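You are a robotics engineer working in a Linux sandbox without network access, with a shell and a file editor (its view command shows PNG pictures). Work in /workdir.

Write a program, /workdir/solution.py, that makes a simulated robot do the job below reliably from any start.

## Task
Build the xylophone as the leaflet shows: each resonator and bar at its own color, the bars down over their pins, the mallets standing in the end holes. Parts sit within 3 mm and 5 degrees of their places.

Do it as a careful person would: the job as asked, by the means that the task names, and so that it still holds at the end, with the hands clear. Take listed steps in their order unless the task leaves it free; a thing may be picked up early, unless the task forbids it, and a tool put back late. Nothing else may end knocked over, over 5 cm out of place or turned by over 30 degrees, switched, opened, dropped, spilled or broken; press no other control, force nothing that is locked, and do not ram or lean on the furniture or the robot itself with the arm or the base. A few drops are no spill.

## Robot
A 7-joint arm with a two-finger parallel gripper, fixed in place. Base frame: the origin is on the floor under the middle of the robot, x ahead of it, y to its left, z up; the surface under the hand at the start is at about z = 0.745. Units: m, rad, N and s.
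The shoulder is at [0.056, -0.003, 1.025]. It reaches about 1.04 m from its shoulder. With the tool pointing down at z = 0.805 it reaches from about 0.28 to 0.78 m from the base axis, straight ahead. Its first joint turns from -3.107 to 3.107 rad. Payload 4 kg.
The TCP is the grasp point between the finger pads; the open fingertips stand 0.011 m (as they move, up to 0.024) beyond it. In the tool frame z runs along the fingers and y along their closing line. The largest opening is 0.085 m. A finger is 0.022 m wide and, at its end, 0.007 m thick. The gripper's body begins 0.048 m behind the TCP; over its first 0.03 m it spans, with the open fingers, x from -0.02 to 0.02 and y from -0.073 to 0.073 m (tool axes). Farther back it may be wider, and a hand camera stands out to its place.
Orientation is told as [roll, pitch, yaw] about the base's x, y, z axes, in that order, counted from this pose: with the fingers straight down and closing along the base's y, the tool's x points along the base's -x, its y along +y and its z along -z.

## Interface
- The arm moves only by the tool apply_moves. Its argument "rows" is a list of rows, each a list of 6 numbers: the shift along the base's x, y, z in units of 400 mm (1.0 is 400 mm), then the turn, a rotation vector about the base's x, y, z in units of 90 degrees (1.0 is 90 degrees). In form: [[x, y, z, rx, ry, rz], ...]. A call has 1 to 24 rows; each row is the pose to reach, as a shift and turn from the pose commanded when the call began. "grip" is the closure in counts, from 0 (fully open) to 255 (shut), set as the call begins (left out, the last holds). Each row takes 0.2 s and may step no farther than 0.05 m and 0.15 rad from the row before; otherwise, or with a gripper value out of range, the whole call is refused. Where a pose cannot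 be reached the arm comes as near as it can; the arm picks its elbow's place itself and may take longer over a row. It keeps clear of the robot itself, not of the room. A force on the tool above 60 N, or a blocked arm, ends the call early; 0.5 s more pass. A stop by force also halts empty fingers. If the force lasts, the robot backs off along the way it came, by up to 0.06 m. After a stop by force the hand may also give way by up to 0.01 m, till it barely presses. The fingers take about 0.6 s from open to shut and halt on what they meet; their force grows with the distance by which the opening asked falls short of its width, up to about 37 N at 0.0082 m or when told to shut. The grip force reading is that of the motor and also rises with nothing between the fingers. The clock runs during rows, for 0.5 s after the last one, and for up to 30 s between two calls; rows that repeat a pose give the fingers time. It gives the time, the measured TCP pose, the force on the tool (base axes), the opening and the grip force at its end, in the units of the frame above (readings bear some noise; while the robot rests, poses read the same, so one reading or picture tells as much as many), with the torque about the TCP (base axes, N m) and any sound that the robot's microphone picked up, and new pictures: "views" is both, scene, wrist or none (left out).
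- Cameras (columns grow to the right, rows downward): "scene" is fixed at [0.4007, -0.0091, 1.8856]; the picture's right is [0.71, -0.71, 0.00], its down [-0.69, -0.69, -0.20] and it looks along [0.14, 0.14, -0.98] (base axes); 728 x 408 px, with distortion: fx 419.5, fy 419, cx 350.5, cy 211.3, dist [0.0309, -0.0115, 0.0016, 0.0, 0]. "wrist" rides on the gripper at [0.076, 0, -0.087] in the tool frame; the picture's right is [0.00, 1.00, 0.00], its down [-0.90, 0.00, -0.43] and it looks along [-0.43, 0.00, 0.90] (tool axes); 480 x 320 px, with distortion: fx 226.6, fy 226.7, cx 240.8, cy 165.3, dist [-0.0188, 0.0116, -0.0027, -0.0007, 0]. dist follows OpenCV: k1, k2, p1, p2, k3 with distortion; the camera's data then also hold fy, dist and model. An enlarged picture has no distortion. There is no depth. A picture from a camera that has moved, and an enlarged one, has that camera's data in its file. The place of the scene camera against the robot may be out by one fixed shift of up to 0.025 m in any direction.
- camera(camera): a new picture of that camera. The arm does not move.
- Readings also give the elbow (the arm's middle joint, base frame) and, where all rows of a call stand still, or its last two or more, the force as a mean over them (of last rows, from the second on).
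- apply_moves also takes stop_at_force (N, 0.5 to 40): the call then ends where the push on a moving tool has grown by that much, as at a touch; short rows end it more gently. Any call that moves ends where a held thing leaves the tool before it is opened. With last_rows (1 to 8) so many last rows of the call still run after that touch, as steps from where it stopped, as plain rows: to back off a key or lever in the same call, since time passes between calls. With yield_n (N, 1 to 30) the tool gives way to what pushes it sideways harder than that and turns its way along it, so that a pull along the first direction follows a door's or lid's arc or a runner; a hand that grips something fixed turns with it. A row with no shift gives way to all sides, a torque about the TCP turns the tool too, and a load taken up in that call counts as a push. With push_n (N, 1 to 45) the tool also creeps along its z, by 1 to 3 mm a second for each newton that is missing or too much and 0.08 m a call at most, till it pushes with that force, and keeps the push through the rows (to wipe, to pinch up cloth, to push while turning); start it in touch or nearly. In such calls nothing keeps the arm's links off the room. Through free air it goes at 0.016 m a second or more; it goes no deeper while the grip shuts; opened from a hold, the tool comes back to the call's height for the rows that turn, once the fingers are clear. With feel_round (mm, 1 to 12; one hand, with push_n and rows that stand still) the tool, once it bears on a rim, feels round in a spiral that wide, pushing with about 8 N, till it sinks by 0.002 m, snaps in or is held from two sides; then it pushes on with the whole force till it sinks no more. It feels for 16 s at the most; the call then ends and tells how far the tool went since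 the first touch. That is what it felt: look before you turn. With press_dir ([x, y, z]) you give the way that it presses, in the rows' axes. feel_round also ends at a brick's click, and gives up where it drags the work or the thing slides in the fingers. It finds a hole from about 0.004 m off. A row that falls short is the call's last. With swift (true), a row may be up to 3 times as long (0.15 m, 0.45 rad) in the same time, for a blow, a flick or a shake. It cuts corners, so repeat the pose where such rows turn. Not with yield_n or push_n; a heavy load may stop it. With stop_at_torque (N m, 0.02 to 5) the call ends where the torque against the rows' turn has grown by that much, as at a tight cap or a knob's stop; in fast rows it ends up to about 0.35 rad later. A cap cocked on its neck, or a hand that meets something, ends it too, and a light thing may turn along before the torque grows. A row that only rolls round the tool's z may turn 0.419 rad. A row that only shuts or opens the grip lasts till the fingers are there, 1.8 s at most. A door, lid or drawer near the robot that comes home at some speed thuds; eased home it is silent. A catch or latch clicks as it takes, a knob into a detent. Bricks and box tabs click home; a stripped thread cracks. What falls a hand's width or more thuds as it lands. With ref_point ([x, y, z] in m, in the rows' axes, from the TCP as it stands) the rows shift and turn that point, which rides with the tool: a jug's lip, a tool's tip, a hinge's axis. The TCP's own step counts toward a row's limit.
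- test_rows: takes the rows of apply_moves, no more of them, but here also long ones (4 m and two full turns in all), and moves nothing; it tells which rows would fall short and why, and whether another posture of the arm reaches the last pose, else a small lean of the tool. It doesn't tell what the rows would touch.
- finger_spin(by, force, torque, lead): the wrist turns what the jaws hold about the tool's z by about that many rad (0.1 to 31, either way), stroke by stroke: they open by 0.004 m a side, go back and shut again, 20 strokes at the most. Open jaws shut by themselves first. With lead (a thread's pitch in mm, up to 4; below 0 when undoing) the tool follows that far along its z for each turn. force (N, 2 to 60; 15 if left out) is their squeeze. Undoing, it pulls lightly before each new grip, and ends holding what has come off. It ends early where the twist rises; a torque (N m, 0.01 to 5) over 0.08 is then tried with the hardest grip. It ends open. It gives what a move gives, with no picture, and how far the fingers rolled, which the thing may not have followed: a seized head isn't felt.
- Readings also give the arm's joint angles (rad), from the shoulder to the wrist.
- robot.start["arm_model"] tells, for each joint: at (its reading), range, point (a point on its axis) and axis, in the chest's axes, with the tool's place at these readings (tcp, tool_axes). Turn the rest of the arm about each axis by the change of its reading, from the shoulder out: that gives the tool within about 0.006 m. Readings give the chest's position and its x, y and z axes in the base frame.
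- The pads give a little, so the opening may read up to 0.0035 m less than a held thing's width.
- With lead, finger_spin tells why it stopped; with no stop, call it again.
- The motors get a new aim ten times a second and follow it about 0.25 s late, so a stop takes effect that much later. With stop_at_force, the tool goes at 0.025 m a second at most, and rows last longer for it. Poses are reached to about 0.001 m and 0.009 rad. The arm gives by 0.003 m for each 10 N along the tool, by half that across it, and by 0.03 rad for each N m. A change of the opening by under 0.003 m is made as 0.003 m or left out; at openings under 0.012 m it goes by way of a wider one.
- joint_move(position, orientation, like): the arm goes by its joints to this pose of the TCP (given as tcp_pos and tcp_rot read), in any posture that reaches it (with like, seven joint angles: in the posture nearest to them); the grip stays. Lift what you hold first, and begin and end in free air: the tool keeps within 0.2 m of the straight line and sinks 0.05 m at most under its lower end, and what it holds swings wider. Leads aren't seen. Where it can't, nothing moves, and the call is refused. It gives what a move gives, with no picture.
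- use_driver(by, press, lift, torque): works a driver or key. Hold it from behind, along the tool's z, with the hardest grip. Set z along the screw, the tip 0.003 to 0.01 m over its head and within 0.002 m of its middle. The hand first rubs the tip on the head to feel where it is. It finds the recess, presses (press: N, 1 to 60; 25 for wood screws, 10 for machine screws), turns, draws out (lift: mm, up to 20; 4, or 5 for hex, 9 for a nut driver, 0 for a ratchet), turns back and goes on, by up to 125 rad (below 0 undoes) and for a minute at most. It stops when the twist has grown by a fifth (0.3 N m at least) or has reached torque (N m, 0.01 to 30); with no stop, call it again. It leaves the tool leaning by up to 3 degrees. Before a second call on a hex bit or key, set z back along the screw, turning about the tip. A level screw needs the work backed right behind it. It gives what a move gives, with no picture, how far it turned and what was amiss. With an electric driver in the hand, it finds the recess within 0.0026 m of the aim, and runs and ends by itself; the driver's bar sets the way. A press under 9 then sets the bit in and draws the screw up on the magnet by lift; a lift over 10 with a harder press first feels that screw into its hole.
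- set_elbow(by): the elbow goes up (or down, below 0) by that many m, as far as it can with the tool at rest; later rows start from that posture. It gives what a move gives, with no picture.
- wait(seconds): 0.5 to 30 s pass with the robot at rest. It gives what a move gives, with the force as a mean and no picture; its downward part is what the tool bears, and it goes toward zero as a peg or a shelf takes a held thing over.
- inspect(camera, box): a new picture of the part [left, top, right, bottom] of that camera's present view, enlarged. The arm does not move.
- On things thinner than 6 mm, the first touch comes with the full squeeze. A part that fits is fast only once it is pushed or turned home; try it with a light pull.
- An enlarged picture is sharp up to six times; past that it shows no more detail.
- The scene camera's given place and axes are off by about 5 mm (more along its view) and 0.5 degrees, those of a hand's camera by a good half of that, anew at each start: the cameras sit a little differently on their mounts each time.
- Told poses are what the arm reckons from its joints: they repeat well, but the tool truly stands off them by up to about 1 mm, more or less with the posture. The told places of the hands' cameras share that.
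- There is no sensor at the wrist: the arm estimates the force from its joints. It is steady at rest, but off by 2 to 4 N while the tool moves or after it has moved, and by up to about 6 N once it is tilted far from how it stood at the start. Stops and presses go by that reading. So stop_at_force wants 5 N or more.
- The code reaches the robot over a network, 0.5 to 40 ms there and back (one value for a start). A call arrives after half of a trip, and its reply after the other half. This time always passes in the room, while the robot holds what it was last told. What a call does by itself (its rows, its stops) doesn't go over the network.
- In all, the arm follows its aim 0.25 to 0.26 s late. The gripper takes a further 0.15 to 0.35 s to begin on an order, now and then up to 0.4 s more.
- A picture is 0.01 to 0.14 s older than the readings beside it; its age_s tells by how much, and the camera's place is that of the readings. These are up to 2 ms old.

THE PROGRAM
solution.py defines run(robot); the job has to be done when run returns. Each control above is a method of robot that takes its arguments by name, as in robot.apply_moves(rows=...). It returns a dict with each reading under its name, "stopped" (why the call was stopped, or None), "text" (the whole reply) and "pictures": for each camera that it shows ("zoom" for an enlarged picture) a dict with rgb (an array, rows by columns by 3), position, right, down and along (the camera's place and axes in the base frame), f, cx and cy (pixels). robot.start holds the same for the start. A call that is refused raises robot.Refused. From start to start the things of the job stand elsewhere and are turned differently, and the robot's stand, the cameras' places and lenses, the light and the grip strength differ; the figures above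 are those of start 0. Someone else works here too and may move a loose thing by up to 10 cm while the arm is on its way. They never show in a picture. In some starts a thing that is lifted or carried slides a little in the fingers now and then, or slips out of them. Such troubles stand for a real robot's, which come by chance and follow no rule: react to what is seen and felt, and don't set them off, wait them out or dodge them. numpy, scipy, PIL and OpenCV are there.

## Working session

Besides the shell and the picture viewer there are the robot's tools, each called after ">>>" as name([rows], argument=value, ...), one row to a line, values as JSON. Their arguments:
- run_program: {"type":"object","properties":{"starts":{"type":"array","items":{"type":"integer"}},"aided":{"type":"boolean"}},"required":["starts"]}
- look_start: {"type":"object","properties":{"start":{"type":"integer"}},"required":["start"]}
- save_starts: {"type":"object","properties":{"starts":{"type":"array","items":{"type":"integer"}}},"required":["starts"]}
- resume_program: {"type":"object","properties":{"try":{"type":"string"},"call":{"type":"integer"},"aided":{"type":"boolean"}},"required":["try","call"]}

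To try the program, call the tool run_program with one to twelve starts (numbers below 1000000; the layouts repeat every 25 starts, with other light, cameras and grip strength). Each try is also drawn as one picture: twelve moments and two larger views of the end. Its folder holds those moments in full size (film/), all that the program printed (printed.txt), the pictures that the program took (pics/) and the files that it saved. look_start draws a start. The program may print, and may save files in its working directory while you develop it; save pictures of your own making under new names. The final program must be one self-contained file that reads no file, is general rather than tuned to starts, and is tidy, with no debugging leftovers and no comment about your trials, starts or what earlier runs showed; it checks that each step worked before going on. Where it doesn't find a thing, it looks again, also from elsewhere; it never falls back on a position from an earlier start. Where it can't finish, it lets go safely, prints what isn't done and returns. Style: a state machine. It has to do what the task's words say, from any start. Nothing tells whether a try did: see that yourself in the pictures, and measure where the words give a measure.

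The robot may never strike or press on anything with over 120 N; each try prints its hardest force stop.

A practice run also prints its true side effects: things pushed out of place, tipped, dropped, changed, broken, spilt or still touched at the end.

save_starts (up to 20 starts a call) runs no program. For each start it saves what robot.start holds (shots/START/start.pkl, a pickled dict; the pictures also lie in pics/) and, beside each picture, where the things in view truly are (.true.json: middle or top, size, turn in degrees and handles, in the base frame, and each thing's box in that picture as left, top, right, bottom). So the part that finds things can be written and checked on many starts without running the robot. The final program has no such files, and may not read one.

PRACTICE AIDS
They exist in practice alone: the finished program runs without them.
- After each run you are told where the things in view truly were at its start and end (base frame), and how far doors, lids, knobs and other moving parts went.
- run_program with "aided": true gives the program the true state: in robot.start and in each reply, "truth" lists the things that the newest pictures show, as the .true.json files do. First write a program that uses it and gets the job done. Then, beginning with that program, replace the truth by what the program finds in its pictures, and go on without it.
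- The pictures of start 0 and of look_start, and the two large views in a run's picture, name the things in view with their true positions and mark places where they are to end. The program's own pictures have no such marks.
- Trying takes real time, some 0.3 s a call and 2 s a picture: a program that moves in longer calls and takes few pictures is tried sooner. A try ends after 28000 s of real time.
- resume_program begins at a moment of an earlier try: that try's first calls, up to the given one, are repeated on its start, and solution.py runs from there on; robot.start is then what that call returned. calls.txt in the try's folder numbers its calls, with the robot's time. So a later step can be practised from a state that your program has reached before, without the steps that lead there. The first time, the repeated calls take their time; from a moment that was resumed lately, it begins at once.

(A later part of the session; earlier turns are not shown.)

```bash
cd /workdir/dev && cat src/70_build.py
```

```text
# ================================================================ the job
class State(Enum):
    FIND_FRAME = auto()
    CALIBRATE = auto()
    SURVEY = auto()
    SEARCH = auto()
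    CHOOSE = auto()
    LOCATE = auto()
    PICK = auto()
    MOUNT = auto()
    SET_DOWN = auto()
    CHECK = auto()
    RECOVER = auto()
    REVIEW = auto()
    PARK = auto()
    END = auto()


# Where the survey looks, in the frame's axes, and the hand's heading from the frame's back.
SURVEY_STOPS = ((-0.33, -0.07, 90), (-0.30, -0.16, 0), (-0.32, 0.08, 0), (-0.10, 0.20, 0), (0, -0.14, 0),
                (0.30, -0.16, 0), (0.33, 0.06, 0), (0.30, 0.16, -90), (0.36, -0.07, -90))


class Builder:
    """The state machine; each state's method does its work and names the next state."""
    PATIENCE, ENDURANCE = 8, 30

    def __init__(self, robot):
        self.arm, self.scene = Arm(robot), Scene()
        self.part = self.transfer = None
        self.held = None
        self.surveys = self.setbacks = self.retries = 0
        self.reviewed = True

    def run(self):
        state = State.FIND_FRAME
        state = resumed(self) or state  #D
        while state is not State.END:
            snapshot(self, state)  #D
            log("%.0f #%d" % (self.arm.reading["time_s"], Counted.calls), state.name, self.part and self.part.name)  #D
            try:
                state = getattr(self, state.name.lower())()
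            except (Setback, self.arm.robot.Refused) as setback:
                log("SETBACK", self.part and self.part.name, setback)  #D
                self.setbacks += 1
                state = State.END if state is State.PARK else State.RECOVER
            if self.setbacks > self.ENDURANCE and not self.held and state is not State.END:
                state = State.PARK

    # ------------------------------------------------------------ moving and measuring
    def travel(self, target, gap=None, settle=2):
        """Goes to a pose, over whatever stands in the way."""
        points, margins = hand_points(round(max(self.arm.gap, gap or 0) / MM))
        if self.held:
            load = np.concatenate([box.surface(0.012) for box in self.part.solids(self.held)])
            points, margins = np.vstack([points, load]), np.r_[margins, np.zeros(len(load))]
        obstacles = self.scene.obstacles(self.part if self.held else None)
        self.arm.run(plan_path(self.arm.aim, target, points, margins, obstacles), gap, settle)

    def go_to_see(self, point, heading, distance, lean=0.0, sides=(0.0,), gap=None):
        """Goes to the first vantage on a point that leaves the hand clear of everything."""
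        points, margins = hand_points(round(max(self.arm.gap, gap or 0) / MM))
        obstacles = self.scene.obstacles()
        self.arm.straighten()
        for farther, aside in product(np.arange(0, 0.2, 0.04), sides):
            tool = self.arm.vantage(point, heading, distance + farther, lean, aside)
            if clearance(tool @ points, obstacles, margins) > 0.025:
                break
        self.travel(tool, gap)

    def measure(self, views, starts, sigma, axes=None, margin=0.02):
        part = self.part
        found = best_fit(views, part.edges, starts, sigma, 3 * MM, self.scene.screens(part), axes, 0.85, margin)
        RECS.append((part.name, "held" if self.held else "rest", len(PICS), len(views), starts[0], found.pose, found.support))  #D
        return found

    def follow_frame(self, view):
        """Measures the frame in a view, so that what is held can be set against it."""
        found = self.scene.fit_frame(view, around(self.scene.frame, 4 * MM), leeway(2, 0.7, 0.1, 0.5))
        log("  frame", found.support, found.count, self.scene.frame.inv @ found.pose)  #D
        if found.support < 0.5:
            raise Setback("the frame is not where it was")
        self.scene.set_frame(found.pose)

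    def follow_held(self, view):
        """Measures how the part sits in the fingers; it is likeliest to have slid downward."""
        expected, closing = view.tool @ self.held, view.tool.R[:, 1]
        sag = unit(closing[2] * closing - EZ)
        pads = Pose(view.tool @ (tip_depth(self.arm.gap) * EZ), np.column_stack([np.cross(closing, sag), closing, sag]))
        slides = sorted(product((0, -3, 3, -6, 6, -10, 10), (0, 3, 7), (0, -3, 3, -7, 7, -12, 12)),
                        key=lambda slide: np.linalg.norm(np.multiply(slide, (3, 0.5, 1))))
        starts = [pads @ Pose((x * MM, 0, z * MM), turn(EY, pitch * DEG)) @ pads.inv @ expected
                  for x, z, pitch in slides]
        if isinstance(self.part, Mallet):
            starts[:1] = self.part.leanings(expected, 0 * EZ)
        sigma = np.r_[0.5 * MM, 1 * MM, 2.5 * MM, 2 * DEG, 3 * DEG, 1.5 * DEG]
        found = self.measure([view], starts, sigma, pads.R, margin=0.08)
        log("  held", found.support, found.count, (view.tool.R.T @ (found.pose.t - expected.t)) / MM, view.tool.R.T @ rotvec(found.pose.R @ expected.R.T) / DEG)  #D
        if found.support < 0.4:
            raise Setback("the part is not in the fingers as it was")
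        self.held, self.part.pose = view.tool.inv @ found.pose, found.pose

    def follow_neighbours(self, view):
        """Measures the loose parts around the part in work, as far as the view shows them."""
        for other in self.scene.loose:
            if other is not self.part and not other.lost and clearance(
                    other.corners(), self.part.solids(), enough=0.06) < 0.06:
                self.scene.confirm([view], other)

    def holding(self):
        return abs(self.arm.gap - self.transfer.grip.width) < 0.0055

    def let_go(self):
        """Opens the fingers and draws them up off the part."""
        self.arm.grip(self.transfer.grip.release)
        self.held = None
        self.arm.run(chain(self.arm.aim, (backed_off(self.arm.aim, 0.02), 0.01),
                           (within_reach(backed_off(self.arm.aim, HOVER)), 0.03)))

    # ------------------------------------------------------------ finding things
    def find_frame(self):
        arm, scene = self.arm, self.scene
        score, hint = search_frame(arm.look_from_above(), np.array([0.35, 0, 0]), 0.8, scene.bars)
        hints = [hint.t] * (score > 0.35)
        if scene.frame:
            hints.insert(0, scene.frame.t)
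        else:
            arm.unfold(bearing(hint.t - SHOULDER) if hints else 0.0)
        for spot in hints + [SHOULDER * EX + 0.52 * level(angle * DEG) + DECK_Z * EZ for angle in (0, -45, 45)]:
            for _ in range(2):
                arm.straighten()
                arm.move(within_reach(arm.aim.shifted(EZ * max(1.05 - arm.aim.t[2], 0))),
                         arm.vantage(spot, bearing(spot - SHOULDER), 0.34, 10 * DEG))
                view = arm.look()
                score, guess = search_frame(view, spot, 0.45, scene.bars)
                scene.set_frame(guess)
                found = scene.fit_frame(view, around(guess, 4 * MM), leeway(5, 5, 0, 2), Slat)
                log("  seek", score, found.support, found.count, found.pose)  #D
                if found.support > 0.6 and found.count > 80:
                    scene.set_frame(found.pose)
                    return State.CALIBRATE if arm.mount is arm.told_mount else State.SURVEY
                if score < 0.35:
                    break
                spot = guess.t
        return State.PARK

    def calibrate(self):
        """Finds how the camera truly sits on the hand, from five views of the frame."""
        arm, frame = self.arm, self.scene.frame
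        deck = Box(frame, np.array([*DECK_HALF, 0])).corners()
        tools, sightings = [], []
        for along, twist, lean in ((-0.1, 0, 17), (0, 80, 0), (0, 0, 0), (0, -80, 0), (0.1, 0, 17)):
            R = down(frame.yaw + (90 + twist) * DEG, frame.R[:, 0] * lean * DEG)
            arm.move(within_reach(Pose(frame @ (along * EX) - 0.15 * R[:, 2], R)), settle=4)
            view = arm.look(deck)
            found = self.scene.fit_frame(view, around(frame, 5 * MM, 10 * MM, 15 * MM), leeway(5, 4, 0, 2))
            found = self.scene.fit_frame(view, [found.pose], leeway(5, 5, 2, 2))
            if found.support < 0.6:
                raise Setback("the frame is not where it was")
            tools.append(view.tool)
            sightings.append(view.camera.inv @ found.pose)
        mount, frame, worst = calibrate(arm.told_mount, tools, sightings, frame)
        log("  calibrated", worst / MM, (arm.told_mount.inv @ mount).t / MM, frame)  #D
        if worst > 2 * MM:
            raise Setback("the views of the frame disagree")
        arm.mount, self.scene.frame = mount, frame
        return State.SURVEY

    def survey(self):
        """Looks over the whole table, from other places each time."""
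        arm, frame = self.arm, self.scene.frame
        shift = 0.07 * level(2.4 * self.surveys) * (self.surveys > 0)
        self.surveys += 1
        arm.move(within_reach(arm.aim.shifted(EZ * max(1.07 - arm.aim.t[2], 0))), gap=0.085, settle=0)
        views = []
        for along, across, twist in SURVEY_STOPS:
            point = frame @ (np.array([along, across, -DECK_HEIGHT]) + shift)
            arm.straighten()
            arm.move(arm.vantage(point, frame.yaw + (90 + twist) * DEG, 0.45, (25 if across > 0.18 else 8) * DEG))
            views.append(arm.look_ahead())
        self.scene.take_in(views)
        if any(part.lost for part in self.scene.parts) and self.surveys < 2:
            return State.SURVEY
        return State.CHOOSE

    def search(self):
        """Looks from three sides around the place where a lost part was last."""
        scene = self.scene
        part = next((part for part in scene.parts if part.lost and part.pose), None)
        if part:
            spot, views = np.r_[part.pose.t[:2], TABLE_Z + 0.04], []
            for twist, aside in ((-50, 14), (0, 0), (50, -14)):
                self.go_to_see(spot, bearing(spot - SHOULDER) + twist * DEG, 0.40, sides=(aside * DEG,), gap=0.085)
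                views.append(self.arm.look_ahead())
            scene.revise(Survey(views, Pose(spot), (0.3, 0.3), [scene.frame_box()]))
        return State.SURVEY if any(part.lost for part in scene.parts) else State.CHOOSE

    def choose(self):
        """Picks the next part in the leaflet's order."""
        step = next((step for step in self.scene.steps if not all(part.seat for part in step)), [])
        if not (self.reviewed or any(part.seat for part in step)):
            return State.REVIEW
        self.part = min((part for part in step if not part.seat), key=lambda part: part.setbacks // 3, default=None)
        if not self.part or self.part.setbacks >= self.PATIENCE:
            return State.PARK
        if self.part.lost:
            self.part.setbacks += 2
            return State.SURVEY
        return State.LOCATE

    def locate(self):
        """Looks at the part from near by, plans its transfer and hovers over it."""
        arm, scene, part = self.arm, self.scene, self.part
        transfer = plan_transfer(scene, part)
        middle = part.pose @ (part.tip / 2)
        heading = (heading_and_lean(part.pose @ transfer.spin @ transfer.grip.pose)[0] if transfer
                   else bearing(middle - SHOULDER))
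        inward = np.sign(np.cross(level(heading), middle - SHOULDER)[2])
        self.go_to_see(middle, heading, part.sight, sides=(inward * 20 * DEG, -inward * 20 * DEG),
                       gap=max(transfer.grip.opening, 0.05) if transfer else 0.085)
        aside = arm.look(part.corners(margin=0.012))
        found = self.measure([aside], part.vicinity(part.pose), part.leeway(part.pose))
        log("  aside", found.support, found.count, part.pose.inv @ found.pose)  #D
        if found.support < 0.45 or part.likeness([aside], found.pose) < 0.1:
            part.false_places.append(part.pose.t)
            raise Setback("the part is not where it was")
        sight, sunk = found.pose.t - aside.camera.t, part.pose.t[2] - found.pose.t[2]
        part.pose = part.settled(found.pose.shifted(sight / sight[2] * np.clip(sunk, -3 * MM, 3 * MM)), [aside])
        self.follow_neighbours(aside)
        if part.sits_at_place(scene.frame.inv @ part.pose):
            part.seat = scene.frame.inv @ part.pose
            return State.CHOOSE
        for _ in range(3):
            transfer = self.transfer = plan_transfer(scene, part)
            if not transfer:
                raise Setback("there is no way to grip the part")
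            hover = backed_off(part.pose @ transfer.spin @ transfer.grip.pose, HOVER)
            log("  plan", transfer.cost, transfer.grip.pose, "seat" if transfer.seat else transfer.goal, "tool", hover, heading_and_lean(hover)[0] / DEG)  #D
            self.travel(hover, transfer.grip.opening, settle=3)
            above = arm.look(part.corners(margin=0.008))
            found = self.measure([aside, above], part.variants(part.pose), part.leeway(part.pose))
            latest = self.measure([above], [part.grounded(part.settled(found.pose, []))], leeway(1.5, 0.3, 0.3, 0.5))
            log("  above", found.support, latest.support, latest.count, part.pose.inv @ latest.pose, latest.pose)  #D
            if latest.support < 0.45:
                raise Setback("the part is not where it was")
            if isinstance(part, Bar) and max(part.letter_matches([aside, above], latest.pose)) < 0.5:
                raise Setback("the bar's letter does not show")
            before, part.pose = part.pose, part.settled(latest.pose, [aside, above])
            if np.linalg.norm(rotvec(before.R.T @ part.pose.R)) < 5 * DEG:
                break
        return State.PICK

    # ------------------------------------------------------------ handling
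    def pick(self):
        arm, part, grip = self.arm, self.part, self.transfer.grip
        part.pose = part.pose @ self.transfer.spin
        tool = part.pose @ grip.pose
        part.failed_grips.append(tool)
        arm.creep((backed_off(tool, HOVER - 0.01), 0.005), (tool, 0.005))
        short = np.linalg.norm(arm.tool.t - tool.t)
        if short > 2.5 * MM:
            raise Setback("the fingers met something on their way down")
        arm.grip(grip.width - 0.009)
        log("  gripped", arm.gap / MM, arm.reading["grip_force"], (arm.tool.t - tool.t) / MM, arm.reading["contact_force"])  #D
        if not self.holding():
            raise Setback("the fingers did not close on the part")
        part.failed_grips.pop()
        self.held, self.retries = arm.tool.inv @ part.pose, 0
        self.held.t[1] -= (self.held @ grip.pose.t)[1]
        lifted = within_reach(arm.aim.shifted(HOVER * EZ))
        arm.run(chain(arm.aim, (arm.aim.shifted(0.01 * EZ), 0.005), (lifted, 0.015)), settle=0)
        return State.MOUNT if self.transfer.seat else State.SET_DOWN

    def correction(self, goal):
        """The turn that the held part needs to lie like its goal."""
        part = self.part
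        return goal.R @ part.pose.R.T if len(part.spins) < 3 else swing(part.pose.R[:, 2], goal.R[:, 2])

    def aligned(self, goal, lift, R=np.eye(3)):
        """The aim that turns the held part by R and brings its tip over that of its goal."""
        part, aim = self.part, self.arm.aim
        return Pose(goal @ part.tip + lift * EZ + R @ (aim.t - part.pose @ part.tip), R @ aim.R)

    def line_up(self, goal, lift):
        """Corrects the aim until the readings put the held part squarely over its goal.

        The arm ignores very small steps, so each correction comes by way of a detour.
        """
        arm, part = self.arm, self.part
        for attempt in range(6):
            part.pose = arm.tool @ self.held
            miss = goal @ part.tip + lift * EZ - part.pose @ part.tip
            twist = rotvec(self.correction(goal))
            log("    line", goal.R.T @ miss / MM, (goal.R.T @ twist / DEG * 10))  #D
            slack = 1 + attempt / 5
            square = np.all(np.abs(twist) < slack * np.array([0.5 * DEG, 0.5 * DEG, part.squareness]))
            if square and np.hypot(*miss[:2]) < slack * 0.5 * MM and abs(miss[2]) < 1.5 * MM:
                return
            target = self.aligned(goal, lift, turn(twist * (not square)))
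            detour = Pose(target.t + 0.004 * EZ, turn(EZ, 2 * DEG * (not square)) @ target.R)
            arm.run([*between(arm.aim, detour, 0.012, 0.05), target])

    def sight_seat(self):
        """Measures the frame and the held part in one picture; gives the part's goal."""
        arm, scene, part, seat = self.arm, self.scene, self.part, self.transfer.seat
        deck = Box(scene.frame @ Pose(seat.t * EX), np.array([0.075, 0.05, 0])).corners()
        view = arm.look(np.vstack([deck, part.corners(arm.tool @ self.held, 0.012)]))
        part.pose = view.tool @ self.held
        self.follow_frame(view)
        self.follow_held(view)
        return scene.frame @ seat

    def lower(self, goal):
        """Lowers the lined-up part under a force limit; True where it went all the way."""
        arm, part = self.arm, self.part
        part.pose, drop = arm.tool @ self.held, self.transfer.grip.slant.t[2]
        lift = (part.pose @ part.tip - goal @ part.tip)[2]
        aside = part.lodge * level(arm.aim.yaw)
        inside, near, home = (arm.aim.shifted((height - lift) * EZ + shift)
                              for height, shift in ((part.entry - 0.005, 0), (drop + 0.003, aside), (drop - 0.0007, aside)))
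        arm.creep((inside, 0.0015), (near, 0.005), (home, 0.0015))
        part.pose = arm.tool @ self.held
        log("  lowered", goal.R.T @ (part.pose @ part.tip - goal @ part.tip) / MM, goal.R.T @ rotvec(self.correction(goal)) / DEG * 10, arm.reading["contact_force"], arm.gap / MM)  #D
        return (part.pose @ part.tip - goal @ part.tip)[2] < drop + 3 * MM

    def mount(self):
        """Carries the part over its seat, lines it up by sight and lowers it."""
        arm, part = self.arm, self.part
        goal, lift = self.scene.frame @ self.transfer.seat, part.entry + 0.004
        self.travel(goal.shifted((part.entry + HOVER / 2) * EZ) @ self.held.inv, settle=3)
        for attempt in range(5):
            goal = self.sight_seat()
            arm.run(chain(arm.aim, (self.aligned(goal, lift, self.correction(goal)), 0.012), twist=0.05), settle=3)
            goal = self.sight_seat().shifted(1 * MM * level(2.1 * attempt) * (attempt > 1))
            self.line_up(goal, lift)
            if self.lower(goal):
                self.let_go()
                part.pose = goal
                return State.CHECK
            arm.creep((arm.aim.shifted((goal @ part.tip - part.pose @ part.tip + (lift + 0.006) * EZ) * EZ), 0.004), force=12.0)
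        raise Setback("the part did not go home")

    def set_down(self):
        """Sets the part on the table, to take it anew."""
        arm, part, slant = self.arm, self.part, self.transfer.grip.slant
        goal = self.transfer.goal @ slant
        self.travel(goal.shifted(HOVER / 2 * EZ) @ self.held.inv, settle=3)
        self.follow_held(arm.look(part.corners(arm.tool @ self.held, 0.012)))
        closing = arm.tool.R[:, 1]
        arm.creep((self.aligned(goal, 0.012, turn(closing, closing @ rotvec(self.correction(goal)))), 0.005))
        arm.creep((arm.aim.shifted(-0.020 * EZ), 0.0015), force=5.0)
        part.pose = part.settled(arm.tool @ self.held @ slant.inv, [])
        log("  set down", goal.inv @ part.pose, arm.reading["contact_force"])  #D
        self.let_go()
        part.setbacks += 1
        return State.LOCATE

    def check(self):
        """Sees that the part sits at its place."""
        arm, scene, part, seat = self.arm, self.scene, self.part, self.transfer.seat
        deck = Box(scene.frame @ Pose(seat.t * EX), np.array([0.075, 0.05, 0])).corners()
        view = arm.look(np.vstack([deck, part.corners()]))
        self.follow_frame(view)
        goal = scene.frame @ seat
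        found = self.measure([view], part.seatings(goal), leeway(1.5, 2, 1, 1))
        log("  check", found.support, found.count, goal.inv @ found.pose)  #D
        part.pose = part.settled(found.pose, [view])
        if found.support < 0.4 or not part.sits_at_place(scene.frame.inv @ part.pose):
            raise Setback("the part does not sit at its place")
        if isinstance(part, Slat):
            part.pose = self.measure([view], [goal], leeway(1.5, 0, 0, 1)).pose
        part.seat, self.reviewed = scene.frame.inv @ part.pose, False
        return State.CHOOSE

    def recover(self):
        """Tries again to mount what is still held, or sets it down; else gets the hand free.

        A part that the grip can't lay down gets more tries.
        """
        arm, part = self.arm, self.part
        arm.look()  #D
        arm.look_from_above()  #D
        if self.held and self.holding() and self.transfer.seat:
            self.rise()
            arm.straighten(unfolding=False)
            goal = plan_shelving(self.scene, part, self.transfer.grip)
            self.retries += 1
            if self.retries < (2 if goal else 5):
                return State.MOUNT
            if goal:
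                self.transfer = Transfer(self.transfer.grip, Pose(), goal, None, 0.0)
                return State.SET_DOWN
        self.free_hand()
        if part and not part.seat:
            part.lost = True
            part.setbacks += 1
        return State.FIND_FRAME if arm.mount is arm.told_mount else State.REVIEW

    def rise(self):
        """Draws the hand up, giving up where it meets something."""
        self.arm.creep((within_reach(backed_off(self.arm.aim, HOVER)), 0.005), force=15.0)

    def free_hand(self):
        """Lets go of what is held once it rests on something, and draws the hand up."""
        arm = self.arm
        if self.held:
            self.part.pose = arm.tool @ self.held
            if self.holding():
                arm.creep((arm.aim.shifted((TABLE_Z - self.part.corners()[:, 2].min() - 0.01) * EZ), 0.004))
                self.part.pose = arm.tool @ self.held
            self.held = None
        if self.transfer and arm.gap < self.transfer.grip.opening - 2 * MM:
            arm.grip(self.transfer.grip.opening)
        self.rise()

    def review(self):
        """Sees that the frame is where it was and that the mounted parts sit at their places."""
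        arm, scene = self.arm, self.scene
        views = []
        for side in (-1, 1):
            half = Box(scene.frame @ Pose(side * 0.09 * EX), np.array([0.11, 0.09, 0.02]))
            self.go_to_see(half.pose.t, scene.frame.yaw + 90 * DEG, 0.30, 5 * DEG, gap=0.085)
            views.append(arm.look(half.corners()))
            found = scene.fit_frame(views[-1], around(scene.frame, 4 * MM), leeway(2, 0.7, 0.1, 0.5))
            log("  frame", found.support, found.count, scene.frame.inv @ found.pose)  #D
            if found.support < 0.5:
                self.setbacks += 1
                return State.FIND_FRAME
            scene.set_frame(found.pose)
        for part in scene.mounted:
            if isinstance(part, (Bar, Mallet)) or not scene.bars:
                scene.confirm(views, part)
        self.reviewed = True
        return State.SEARCH if any(part.lost for part in scene.parts) else State.CHOOSE

    def park(self):
        """Leaves the hand empty and clear of everything."""
        arm = self.arm
        self.free_hand()
        arm.move(within_reach(arm.aim.shifted(EZ * max(1.1 - arm.aim.t[2], 0))))
        ahead = bearing(arm.aim.t - SHOULDER)
        arm.move(Pose(SHOULDER * EX + 0.32 * level(ahead) + 1.12 * EZ, down(ahead)))
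        return State.END


def run(robot):
    global LOGF  #D
    LOGF = open("log.txt", "w")  #D
    robot = Counted(robot)  #D
    builder = Builder(robot)
    try:  #D
        builder.run()  #DD
    finally:  #D
        plain = lambda x: (x.t, x.R) if isinstance(x, Pose) else x  #D
        pickle.dump(dict(pics=[tuple(map(plain, p)) for p in PICS], recs=[tuple(map(plain, p)) for p in RECS], snaps=SNAPS), open("dev.pkl", "wb"))  #D
    undone = [part.name for part in builder.scene.loose]
    print("Not mounted: " + ", ".join(undone) if undone else "The xylophone is built.")
```

```bash
cd /workdir/dev && cat src/40_parts.py
```

```text
# ================================================================ the parts
TRAY_Z = TABLE_Z + TRAY_HEIGHT
ALL_ROUND = [flat((0, 0, 0), angle) for angle in np.arange(0, 360, 15) * DEG]
END_FOR_END = [Pose(), flat((0, 0, 0), np.pi)]


@dataclass
class Grip:
    """Where the tool stands in a part's axes; only an exact grip will do to mount the part.

    `slant` is how the part stands to its goal as the fingers open to `release`.
    """
    pose: Pose
    width: float
    opening: float
    release: float
    cost: float
    exact: bool
    slant: Pose

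    def putting(self, goal):
        return goal @ self.slant @ self.pose


def pinch(point, width, play, cost, exact=True, beyond=0.0, pitch=0, roll=0, heading=0, slack=None, slant=Pose()):
    """A grip with the fingertips `beyond` a point; the angles are in degrees."""
    R = turn(EX, roll * DEG) @ turn(EY, pitch * DEG) @ down(heading * DEG)
    tcp = np.array(point) + (beyond - tip_depth(width)) * R[:, 2]
    return Grip(Pose(tcp, R), width, width + 2 * play, width + 2 * (slack or play), cost, exact, slant)


class Part:
    """A piece of the kit: its shape, how it is found, how it is gripped and where it belongs.

    `pose` is where it was last seen, `seat` its pose in the frame once it is mounted, `tip` the
    point that meets its place first, `entry` how far it goes down from there and `lodge` how far
    it is then eased against the wall of its hole. `spins` are the turns that leave it the same,
    `rests` the ways it may lie on the table, best first.
    """
    name, note = "", None
    spins, rests, sight, squareness, anchor, lodge = [Pose()], [], 0.26, 0.4 * DEG, 0 * EZ, 0.0

    def __init__(self):
        self.pose = self.seat = None
        self.lost = True
        self.setbacks = self.vain_searches = 0
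        self.false_places, self.failed_grips = [], []

    def solids(self, pose=None):
        return [Box((pose or self.pose) @ box.pose, box.half, box.light and not self.seat) for box in self.boxes]

    def corners(self, pose=None, margin=0.0):
        return np.concatenate([box.grown(margin).corners() for box in self.solids(pose)])

    def clue(self, view):
        """How much each pixel looks like the part."""
        return view.paints[self.note]

    def fallen(self, survey):
        """Guesses for a part that may lie at any height and slope; `lyings` are its poses about the
        middle of its `outline`."""
        long, wide = self.outline
        poses = [match @ Pose(shift * long * EX, turn(EY, pitch * DEG))
                 for z in np.arange(TABLE_Z + 0.012, DECK_Z + 0.06, 0.008)
                 for match in survey.search([(self.clue, slab_pattern(long, wide))], z, long + 0.014,
                                            np.arange(0, np.pi, 0.005 / long), apart=0.05)
                 for shift, pitch in product((0, -0.1, 0.1, -0.2, 0.2), (0, *range(-63, 64, 6)))]
        poses = [pose for pose in poses if pose.t[2] - long * abs(pose.R[2, 0]) > TABLE_Z]
        core = np.array([(x * long, y * wide, 0) for x in np.linspace(-1, 1, 13) for y in (-0.8, 0, 0.8)])
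        chosen = []
        for index in np.argsort(-survey.fill(self.clue, np.array([pose @ core for pose in poses]))) if poses else []:
            if len(chosen) < 12 and all(np.abs(poses[index] @ core - pose @ core).max() > 0.01 for pose in chosen):
                chosen.append(poses[index])
        return [pose @ lying for pose in chosen for lying in self.lyings]

    def likeness(self, views, pose):
        """How much of its outline has its paint."""
        if self.note is None:
            return 1.0
        masks = [view.covered_by(self.solids(pose)) * view.clear for view in views]
        painted = sum((mask * view.paints[self.note]).sum() for mask, view in zip(masks, views) if mask.any())
        return min(2.5 * painted / max(sum(mask.sum() for mask in masks), 1), 1.0)

    def variants(self, pose):
        """Starts for a fit where the pose is known only roughly."""
        return [pose]

    def vicinity(self, pose):
        """Starts for a fit where the part may be some millimetres off, or more along its length."""
        near = around(pose, 4 * MM) + [pose @ Pose(along * MM * EX) for along in (-9, 9, -15, 15, -21, 21)]
        return [start for other in near for start in self.variants(other)]

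    def seatings(self, goal):
        """Starts for a fit where the part should be at its place."""
        return [goal, goal.shifted(4 * MM * EZ)]

    def sits_at_place(self, seat):
        """Whether a pose in the frame's axes is within the tolerance of a place for this part."""
        for place in self.places():
            off = place.inv @ seat
            shift = off @ self.anchor - self.anchor
            turned = off.tilt if self.spins is ALL_ROUND else min(
                np.linalg.norm(rotvec((off @ spin).R)) for spin in self.spins)
            if np.hypot(*shift[:2]) < 3 * MM and abs(shift[2]) < 4 * MM and turned < 4.5 * DEG:
                return True
        return False

    def seats(self, mounted):
        """The ways to lie at the first of its places that is still free."""
        taken = [part.seat.t for part in mounted if part.name == self.name]
        free = [place for place in self.places() if all(np.linalg.norm(place.t - t) > 0.03 for t in taken)]
        return [free[0] @ spin for spin in self.spins]

    def settled(self, pose, views):
        """The measured pose, put right by what is known of how the part lies."""
        return pose

    def grounded(self, pose):
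        """The pose at the exact height of the table or a tray, where the part rests squarely on one."""
        for rest, ground in product(self.rests, (TABLE_Z, TRAY_Z)):
            drop = pose.t[2] - rest.t[2] - ground
            if abs(rest.R[2, 2] - pose.R[2, 2]) < 1e-4 and abs(drop) < 4 * MM:
                return pose.shifted(-drop * EZ)
        return pose

    def disorder(self, pose):
        """The index of the rest that is nearest to a pose."""
        return int(np.argmax([rest.R[2, 2] * pose.R[2, 2] - abs(rest.R[2, 2]) / 2 for rest in self.rests] or [0]))


class Resonator(Part):
    """Its origin is the middle of the open end; z points out of it."""
    HEIGHTS = (0.080, 0.071, 0.063, 0.059, 0.053, 0.047, 0.041, 0.039)
    COLLAR, COLLAR_HEIGHT, BODY, FOOT, BORE = 0.0160, 0.0108, 0.01245, 0.0118, 0.0111
    spins = ALL_ROUND

    def __init__(self, note):
        super().__init__()
        self.note, self.name, self.height = note, f"{COLOURS[note]} resonator", self.HEIGHTS[note]
        self.boxes = [Box.spanning((-0.9 * r, -0.9 * r, -depth), (0.9 * r, 0.9 * r, 0))
                      for r, depth in ((self.COLLAR, self.COLLAR_HEIGHT), (self.BODY, self.height))]
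        self.tip, self.entry = -self.height * EZ, self.height - self.COLLAR_HEIGHT
        self.rests = [Pose(self.height * EZ), Pose((self.height / 2, 0, self.COLLAR), turn(EY, np.pi / 2)),
                      Pose(R=turn(EY, np.pi))]
        self.outline = self.height / 2, 0.0135
        self.lyings = [spin @ self.rests[1].shifted(-self.COLLAR * EZ) for spin in END_FOR_END]

    def edges(self, eye):
        neck, foot = -self.COLLAR_HEIGHT, -self.height
        body = [wall(eye, self.BODY, foot, neck - 2 * MM, 8)]
        collar = [wall(eye, self.COLLAR, neck, 0, 3)]
        steep = unit(eye)[2]
        if steep > 0.25:
            collar.append(Edges.joined([circle(0 * EZ, self.COLLAR, 28),
                                        circle(0 * EZ, self.BORE, 20, hole=True)], one_face=True))
        else:
            collar.append(rim(eye, self.COLLAR, 0, -1, 10))
        if steep < -0.25:
            body.append(circle(foot * EZ, self.BODY, 28))
            collar = [clear_of_disc(piece, eye, self.BODY + 2 * MM, foot) for piece in collar]
        else:
            body.append(rim(eye, self.FOOT, foot, 1, 12))
            body = [clear_of_disc(piece, eye, self.COLLAR + 1 * MM, neck) for piece in body]
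        return Edges.joined(collar + body)

    def guesses(self, survey):
        mouth = [(self.clue, ring_pattern((-1, self.COLLAR))),
                 (lambda view: stands_out(view.value, 21, 0.5),
                  ring_pattern((self.BORE + MM, self.COLLAR - MM), (-1, self.BORE - MM)))]
        foot = [(self.clue, ring_pattern((-1, self.BODY), (self.COLLAR + 2 * MM, self.COLLAR + 7 * MM)))]
        side = [(self.clue, slab_pattern(*self.outline))]
        for ground in (TRAY_Z, TABLE_Z):
            yield from survey.search(mouth, ground + self.height, 0.018)
            for pose in survey.search(foot, ground + self.height, 0.024):
                yield pose @ Pose(-self.height * EZ) @ self.rests[2]
        for pose in survey.search(side, TABLE_Z + 0.018, 0.056, np.arange(0, 180, 10) * DEG):
            yield from (pose.shifted(-2 * MM * EZ) @ lying for lying in self.lyings)

    def leeway(self, pose):
        return leeway(5, 2, 2, 0) if abs(pose.R[2, 2]) > 0.7 else np.r_[[5 * MM] * 3, 6 * DEG, 6 * DEG, 0]

    def settled(self, pose, views):
        axis = pose.R[:, 2]
        if abs(axis[2]) > np.cos(4 * DEG):
            return Pose(pose.t, self.rests[0 if axis[2] > 0 else 2].R)
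        return Pose(pose.t, turn(EZ, bearing(axis)) @ turn(EY, pose.tilt))

    def grips(self):
        collar, body = 2 * self.COLLAR, 2 * self.BODY
        yield pinch(-0.0085 * EZ, collar, 0.006, 0)
        yield pinch(-0.0085 * EZ, collar, 0.003, 1)
        yield pinch(self.tip + 0.015 * EZ, body, 0.007, 1, False, pitch=180)
        for side in (-1, 1):
            yield pinch(-0.006 * EZ, collar, 0.005, 2, pitch=15 * side)
            for play, beyond, cost in ((0.007, 0.007, 1), (0.003, 0.004, 4)):
                yield pinch(-max(self.height / 2, 0.023) * EZ, body, play, cost, False, beyond, 90 * side)
            for pitch, cost in ((55, 2.5), (45, 3), (65, 3)):
                yield pinch(-0.005 * EZ, collar, 0.006, cost, False, 0.0085, pitch * side)
            for beyond, cost in ((0.006, 4), (0.001, 5)):
                yield pinch(self.tip / 2, self.height, min(0.005, (0.084 - self.height) / 2), cost, False,
                            beyond, -90, 0, 90 * side)
            for pitch in (125, 135):
                yield pinch(self.tip + 0.011 * EZ, body, 0.007, 2, False, 0.007, pitch * side)

    def places(self):
        return [Pose((NOTE_X[self.note], 0, self.COLLAR_HEIGHT))]


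class Slat(Part):
    """A long part with a flat top, gripped across its width."""

    def variants(self, pose):
        return [pose @ Pose(R=turn(EX, roll * DEG)) for roll in (0, -18, 18)]

    def settled(self, pose, views):
        return flat(pose.t, pose.yaw) if pose.tilt < 2.5 * DEG else pose

    def slat_grips(self, width, places, headings):
        """Each place is an offset along the part, its cost and whether it allows an exact grip."""
        bottom, top = self.boxes[0].bounds[0][2], self.boxes[0].bounds[1][2]
        middle = Pose((top + bottom) / 2 * EZ)
        for (offset, cost, exact), pitch, heading in product(places, (0, -15, 15, -30, 30, -45, 45), headings):
            corner, cost = 0.011 * abs(np.sin(pitch * DEG)), cost + (pitch / 15) ** 2
            for height, play, drop, extra in ((2, 3, 0, 0), (2, 2, 0, 0.5), (7.3, 2, 0, 2.3), (7.3, 2, 3, 2.4)):
                yield pinch((offset, 0, bottom + height * MM + corner), width, play * MM, cost + extra,
                            exact and abs(pitch) <= 30, 0, pitch, 0, heading, 1.3 * MM, Pose(drop * MM * EZ))
            for roll in (-10, 10, -20, 20, -30, 30):
                sine, cosine = abs(np.sin(roll * DEG)), np.cos(roll * DEG)
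                lift = (width * sine + (top - bottom) * (cosine - 1)) / 2
                slant = middle @ Pose(lift * EZ, turn(EX, -roll * DEG)) @ middle.inv
                for beyond, extra in ((0.0045 + lift - corner, 0), (0.004 - corner / 2, 2)):
                    yield pinch(middle.t + offset * EX, width * cosine + (top - bottom) * sine, 3 * MM,
                                cost + abs(roll) / 4 + extra, False, beyond, pitch, roll, heading, slant=slant)


class Bar(Slat):
    """Its origin is its middle; x points to the top of its letter and z out of that face."""
    LENGTHS = (0.180, 0.170, 0.160, 0.156, 0.147, 0.139, 0.131, 0.128)
    WIDTH, THICKNESS, HOLE = 0.026, 0.013, 0.0035

    def __init__(self, note):
        super().__init__()
        self.note, self.name = note, f"{COLOURS[note]} bar"
        self.half = np.array([self.LENGTHS[note], self.WIDTH, self.THICKNESS]) / 2
        self.boxes = [Box(Pose(), self.half, light=True)]
        top = self.half[2] * EZ
        self.tip, self.entry, self.rests = -top, Rail.PIN_HEIGHT, [Pose(top)]
        self.outline, self.lyings = self.half[:2], [Pose(-top / 2)]
        self.face = Edges.joined([oblong(top, self.half, (20, 7)),
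                                  *(circle(top + side * RAIL_Y * EX, self.HOLE, 10, hole=True)
                                    for side in (-1, 1))], one_face=True)

    def edges(self, eye):
        """Where a side shows only as a sliver, its lower border stands for both."""
        side = -(unit(eye - self.face.points) * self.face.inward).sum(axis=1) * self.THICKNESS
        return Edges.joined([self.face[(side < 0) | (side > 2.5 * MM)], flanks(eye, self.half, -self.half[2], (14, 7))])

    def guesses(self, survey):
        top = [(self.clue, slab_pattern(*self.outline))]
        for pose in survey.search(top, TRAY_Z + 0.011, self.half[0] + 0.014, np.arange(0, 180, 3) * DEG,
                                  apart=0.05):
            yield pose.shifted(self.tip)

    def leeway(self, pose):
        return np.r_[5 * MM, 5 * MM, 5 * MM, 10 * DEG, 3 * DEG, 3 * DEG]

    def settled(self, pose, views):
        pose = super().settled(pose, views)
        upright, reversed_ = self.letter_matches(views, pose)
        return pose if upright >= reversed_ else pose @ END_FOR_END[1]

    def letter_matches(self, views, pose):
        """How well the letter matches with its top toward x, and the other way round, from 0 to 1."""
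        glyph = np.float32([[".+#".index(mark) for mark in row.split()[self.note % 7]]
                            for row in LETTERS.strip().splitlines()])
        glyph = cv2.GaussianBlur(cv2.resize(np.pad(glyph, 2), None, fx=4, fy=4), (0, 0), 1)
        field = grid_on(pose @ Pose(-self.tip), (0.014, 0.009), 0.25 * MM)
        matches, weights = [], []
        for view in views:
            if view.sees(field[::16, ::16]).all():
                patch = view.read(view.project(field), view.lab)[..., 0].T
                matches.append([np.abs(cv2.matchTemplate(np.ascontiguousarray(patch[::way, ::way]), glyph,
                                                         cv2.TM_CCOEFF_NORMED)).max() for way in (-1, 1)])
                weights.append(view.pixel_size(pose.t) ** -2)
        return np.average(matches, axis=0, weights=weights) if matches else np.ones(2)

    def grips(self):
        places = [(offset, abs(offset) / 0.015, abs(offset) < 0.03) for offset in (0, -0.025, 0.025, -0.048, 0.048)]
        return self.slat_grips(self.WIDTH, places, (0, 180))

    def places(self):
        return [flat((NOTE_X[self.note], 0, Rail.HEIGHT + self.half[2]), np.pi / 2)]

    def seats(self, mounted):
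        """It goes where the pins of the mounted rails stand."""
        front, back = sorted((rail.seat @ (NOTE_X[self.note] * np.sign(rail.seat.R[0, 0]) * EX)
                              for rail in mounted if isinstance(rail, Rail)), key=lambda pin: pin[1])
        return [flat([*(front + back)[:2] / 2, Rail.HEIGHT + self.half[2]], bearing(back - front))]


class Rail(Slat):
    """Its origin is the middle of the felt; x runs along it and z along the pins."""
    HALF, FELT_HALF = (0.1665, 0.008), (0.153, 0.006)
    HEIGHT, FELT, PIN, PIN_HEIGHT, HOLE = 0.016, 0.0025, 0.00175, 0.020, 0.0035
    name, spins, sight, squareness = "pin rail", END_FOR_END, 0.42, 0.12 * DEG
    tip, entry, rests = -HEIGHT * EZ, DOWEL_HEIGHT, [Pose(HEIGHT * EZ)]
    outline, lyings = FELT_HALF, [Pose()]

    def __init__(self):
        super().__init__()
        long, wide = self.HALF
        self.boxes = [Box.spanning((-long, -wide, -self.HEIGHT), (long, wide, 0))]
        self.boxes += [Box.spanning((x - self.PIN, -self.PIN, 0), (x + self.PIN, self.PIN, self.PIN_HEIGHT))
                       for x in NOTE_X]
        self.face = oblong(0 * EZ, self.FELT_HALF, (32, 5))
        self.holes = [circle(side * DOWEL_X * EX - self.FELT * EZ, self.HOLE, 8, hole=True) for side in (-1, 1)]

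    def edges(self, eye):
        pins = [wall(eye, self.PIN, 3 * MM, self.PIN_HEIGHT - 3 * MM, 3, x * EX) for x in NOTE_X]
        return Edges.joined([self.face, *self.holes, *pins,
                             flanks(eye, self.HALF, -self.HEIGHT, (20, 3))])

    def clue(self, view):
        return stands_out(view.value * (1 - view.saturation), 15, 0.3)

    def guesses(self, survey):
        felt = [(self.clue, slab_pattern(*self.outline))]
        return survey.search(felt, TRAY_Z + 0.011, 0.17, np.arange(0, 180, 1.5) * DEG)

    def leeway(self, pose):
        return np.r_[6 * MM, 5 * MM, 5 * MM, 10 * DEG, 2 * DEG, 2 * DEG]

    def grips(self):
        """Gripped toward one end, that end stays in the camera's view."""
        return self.slat_grips(2 * self.HALF[1], ((0.076, 0, True), (0, 3, False)), (0,))

    def places(self):
        return [Pose((0, side * RAIL_Y, self.HEIGHT)) for side in (1, -1)]


class Mallet(Part):
    """Its origin is the middle of its head; z points away from the shaft."""
    HEAD, SHAFT, LENGTH, CHAMFER = 0.0124, 0.004, 0.180, 0.0025
    name, spins, sight = "mallet", ALL_ROUND, 0.30
    tip, entry, lodge = -LENGTH * EZ, 0.036, 0.003
    anchor = tip + entry / 2 * EZ
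    rests = [Pose((LENGTH / 2, 0, HEAD), turn(EY, np.arccos((HEAD - SHAFT) / LENGTH)))]

    def __init__(self):
        super().__init__()
        self.boxes = [Box(Pose(), np.full(3, 0.85 * self.HEAD)),
                      Box.spanning((-self.SHAFT, -self.SHAFT, -self.LENGTH), (self.SHAFT, self.SHAFT, 0))]

    def edges(self, eye):
        facing = Pose(R=swing(EZ, unit(eye)))
        share = self.HEAD / np.linalg.norm(eye)
        head = circle(self.HEAD * share * EZ, self.HEAD * np.sqrt(1 - share ** 2), 32).placed(facing)
        end = (rim(eye, self.SHAFT, self.CHAMFER - self.LENGTH, 1, 10) if unit(eye - self.tip)[2] > 0.9
               else rim(eye, self.SHAFT - self.CHAMFER / 2, -self.LENGTH, 1, 10))
        shaft = Edges.joined([wall(eye, self.SHAFT, self.CHAMFER - self.LENGTH, -self.HEAD, 18), end])
        aside = np.linalg.norm(np.cross(unit(eye - shaft.points), shaft.points), axis=1)
        return Edges.joined([head, shaft[aside > self.HEAD + 2 * MM]])

    def leanings(self, pose, pivot):
        return [pose] + [pose @ Pose(pivot, turn(level(angle * DEG), lean * DEG)) @ Pose(-pivot)
                         for lean, step in ((1.6, 60), (3.2, 30)) for angle in range(0, 360, step)]

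    def variants(self, pose):
        return self.leanings(pose, 0 * EZ) if pose.tilt < 10 * DEG else [pose]

    def seatings(self, goal):
        return self.leanings(goal, self.anchor)

    def clue(self, view):
        return -stands_out(view.value, 61, 0.6)

    def heads(self, survey, z, count):
        spot = ring_pattern((-1, self.HEAD), (self.HEAD + 2 * MM, self.HEAD + 7 * MM))
        return survey.search([(self.clue, spot)], z, 0.022, count=count)

    def guesses(self, survey):
        return self.heads(survey, TRAY_Z + self.LENGTH, 5)

    def fallen(self, survey):
        return [Pose(head.t, swing(EZ, -self.shaft_from(head.t, survey.views)))
                for z in np.arange(TABLE_Z + self.HEAD, DECK_Z + 0.08, 0.012) for head in self.heads(survey, z, 4)]

    def shaft_from(self, head, views):
        """The direction from a head in which the views show a thin stick most plainly."""
        slopes, headings = np.meshgrid(np.arange(-40, 41, 2.5) * DEG, np.arange(0, 360, 1.5) * DEG)
        ways = np.column_stack([np.cos(slopes.ravel()) * f(headings.ravel()) for f in (np.cos, np.sin)]
                               + [np.sin(slopes.ravel())])
        ways = ways[(head + self.LENGTH * ways)[:, 2] > TABLE_Z - 0.005]
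        points = head + ways[:, None] * np.linspace(0.025, 0.97 * self.LENGTH, 12)[:, None]
        score = np.zeros(len(ways))
        for view in views:
            if view.frames(head, 0):
                aside = 1.7 * self.SHAFT * unit(np.cross(ways, view.camera.t - head))[:, None]
                left, middle, right = (view.read(view.project(points + k * aside), view.lab) for k in (-1, 0, 1))
                score += np.minimum(np.minimum(np.linalg.norm(middle - left, axis=2),
                                               np.linalg.norm(middle - right, axis=2)), 10).mean(axis=1)
        return ways[score.argmax()]

    def leeway(self, pose):
        return leeway(5, 4, 3, 0)

    def settled(self, pose, views):
        return Pose(pose.t, swing(EZ, pose.R[:, 2]) if pose.tilt < 30 * DEG
                    else turn(EZ, bearing(pose.R[:, 2])) @ turn(EY, pose.tilt))

    def grips(self):
        """At the pitches of the exact grips, the camera sees the tip past the head."""
        for pitch, beyond, cost in ((0, 10, 0), (12, 10, 1), (-12, 10, 2), (24, 10, 4), (35, 4, 8), (-57, 6, 9)):
            yield pinch(0 * EZ, 2 * self.HEAD, 0.008, cost, True, beyond * MM, pitch)
        for pitch, heading in product((-90, -80, -100, -70, -110), (0, 180)):
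            for (play, beyond), skew in product(((8, 8), (4, 4)), (0, -25, 25, -45, 45)):
                yield pinch(0 * EZ, 2 * self.HEAD, play * MM, 4 - beyond / 4 + abs(skew) / 15, False,
                            beyond * MM, pitch, 0, heading + skew)
            for along in (0.04, 0.08, 0.12, 0.16):
                yield pinch(-along * EZ, 2 * self.SHAFT, 0.005, 3 + along / 0.03, False, 0.003, pitch, 0, heading)

    def places(self):
        return [Pose((side * END_HOLE_X, 0, self.LENGTH - self.entry)) for side in (-1, 1)]
```

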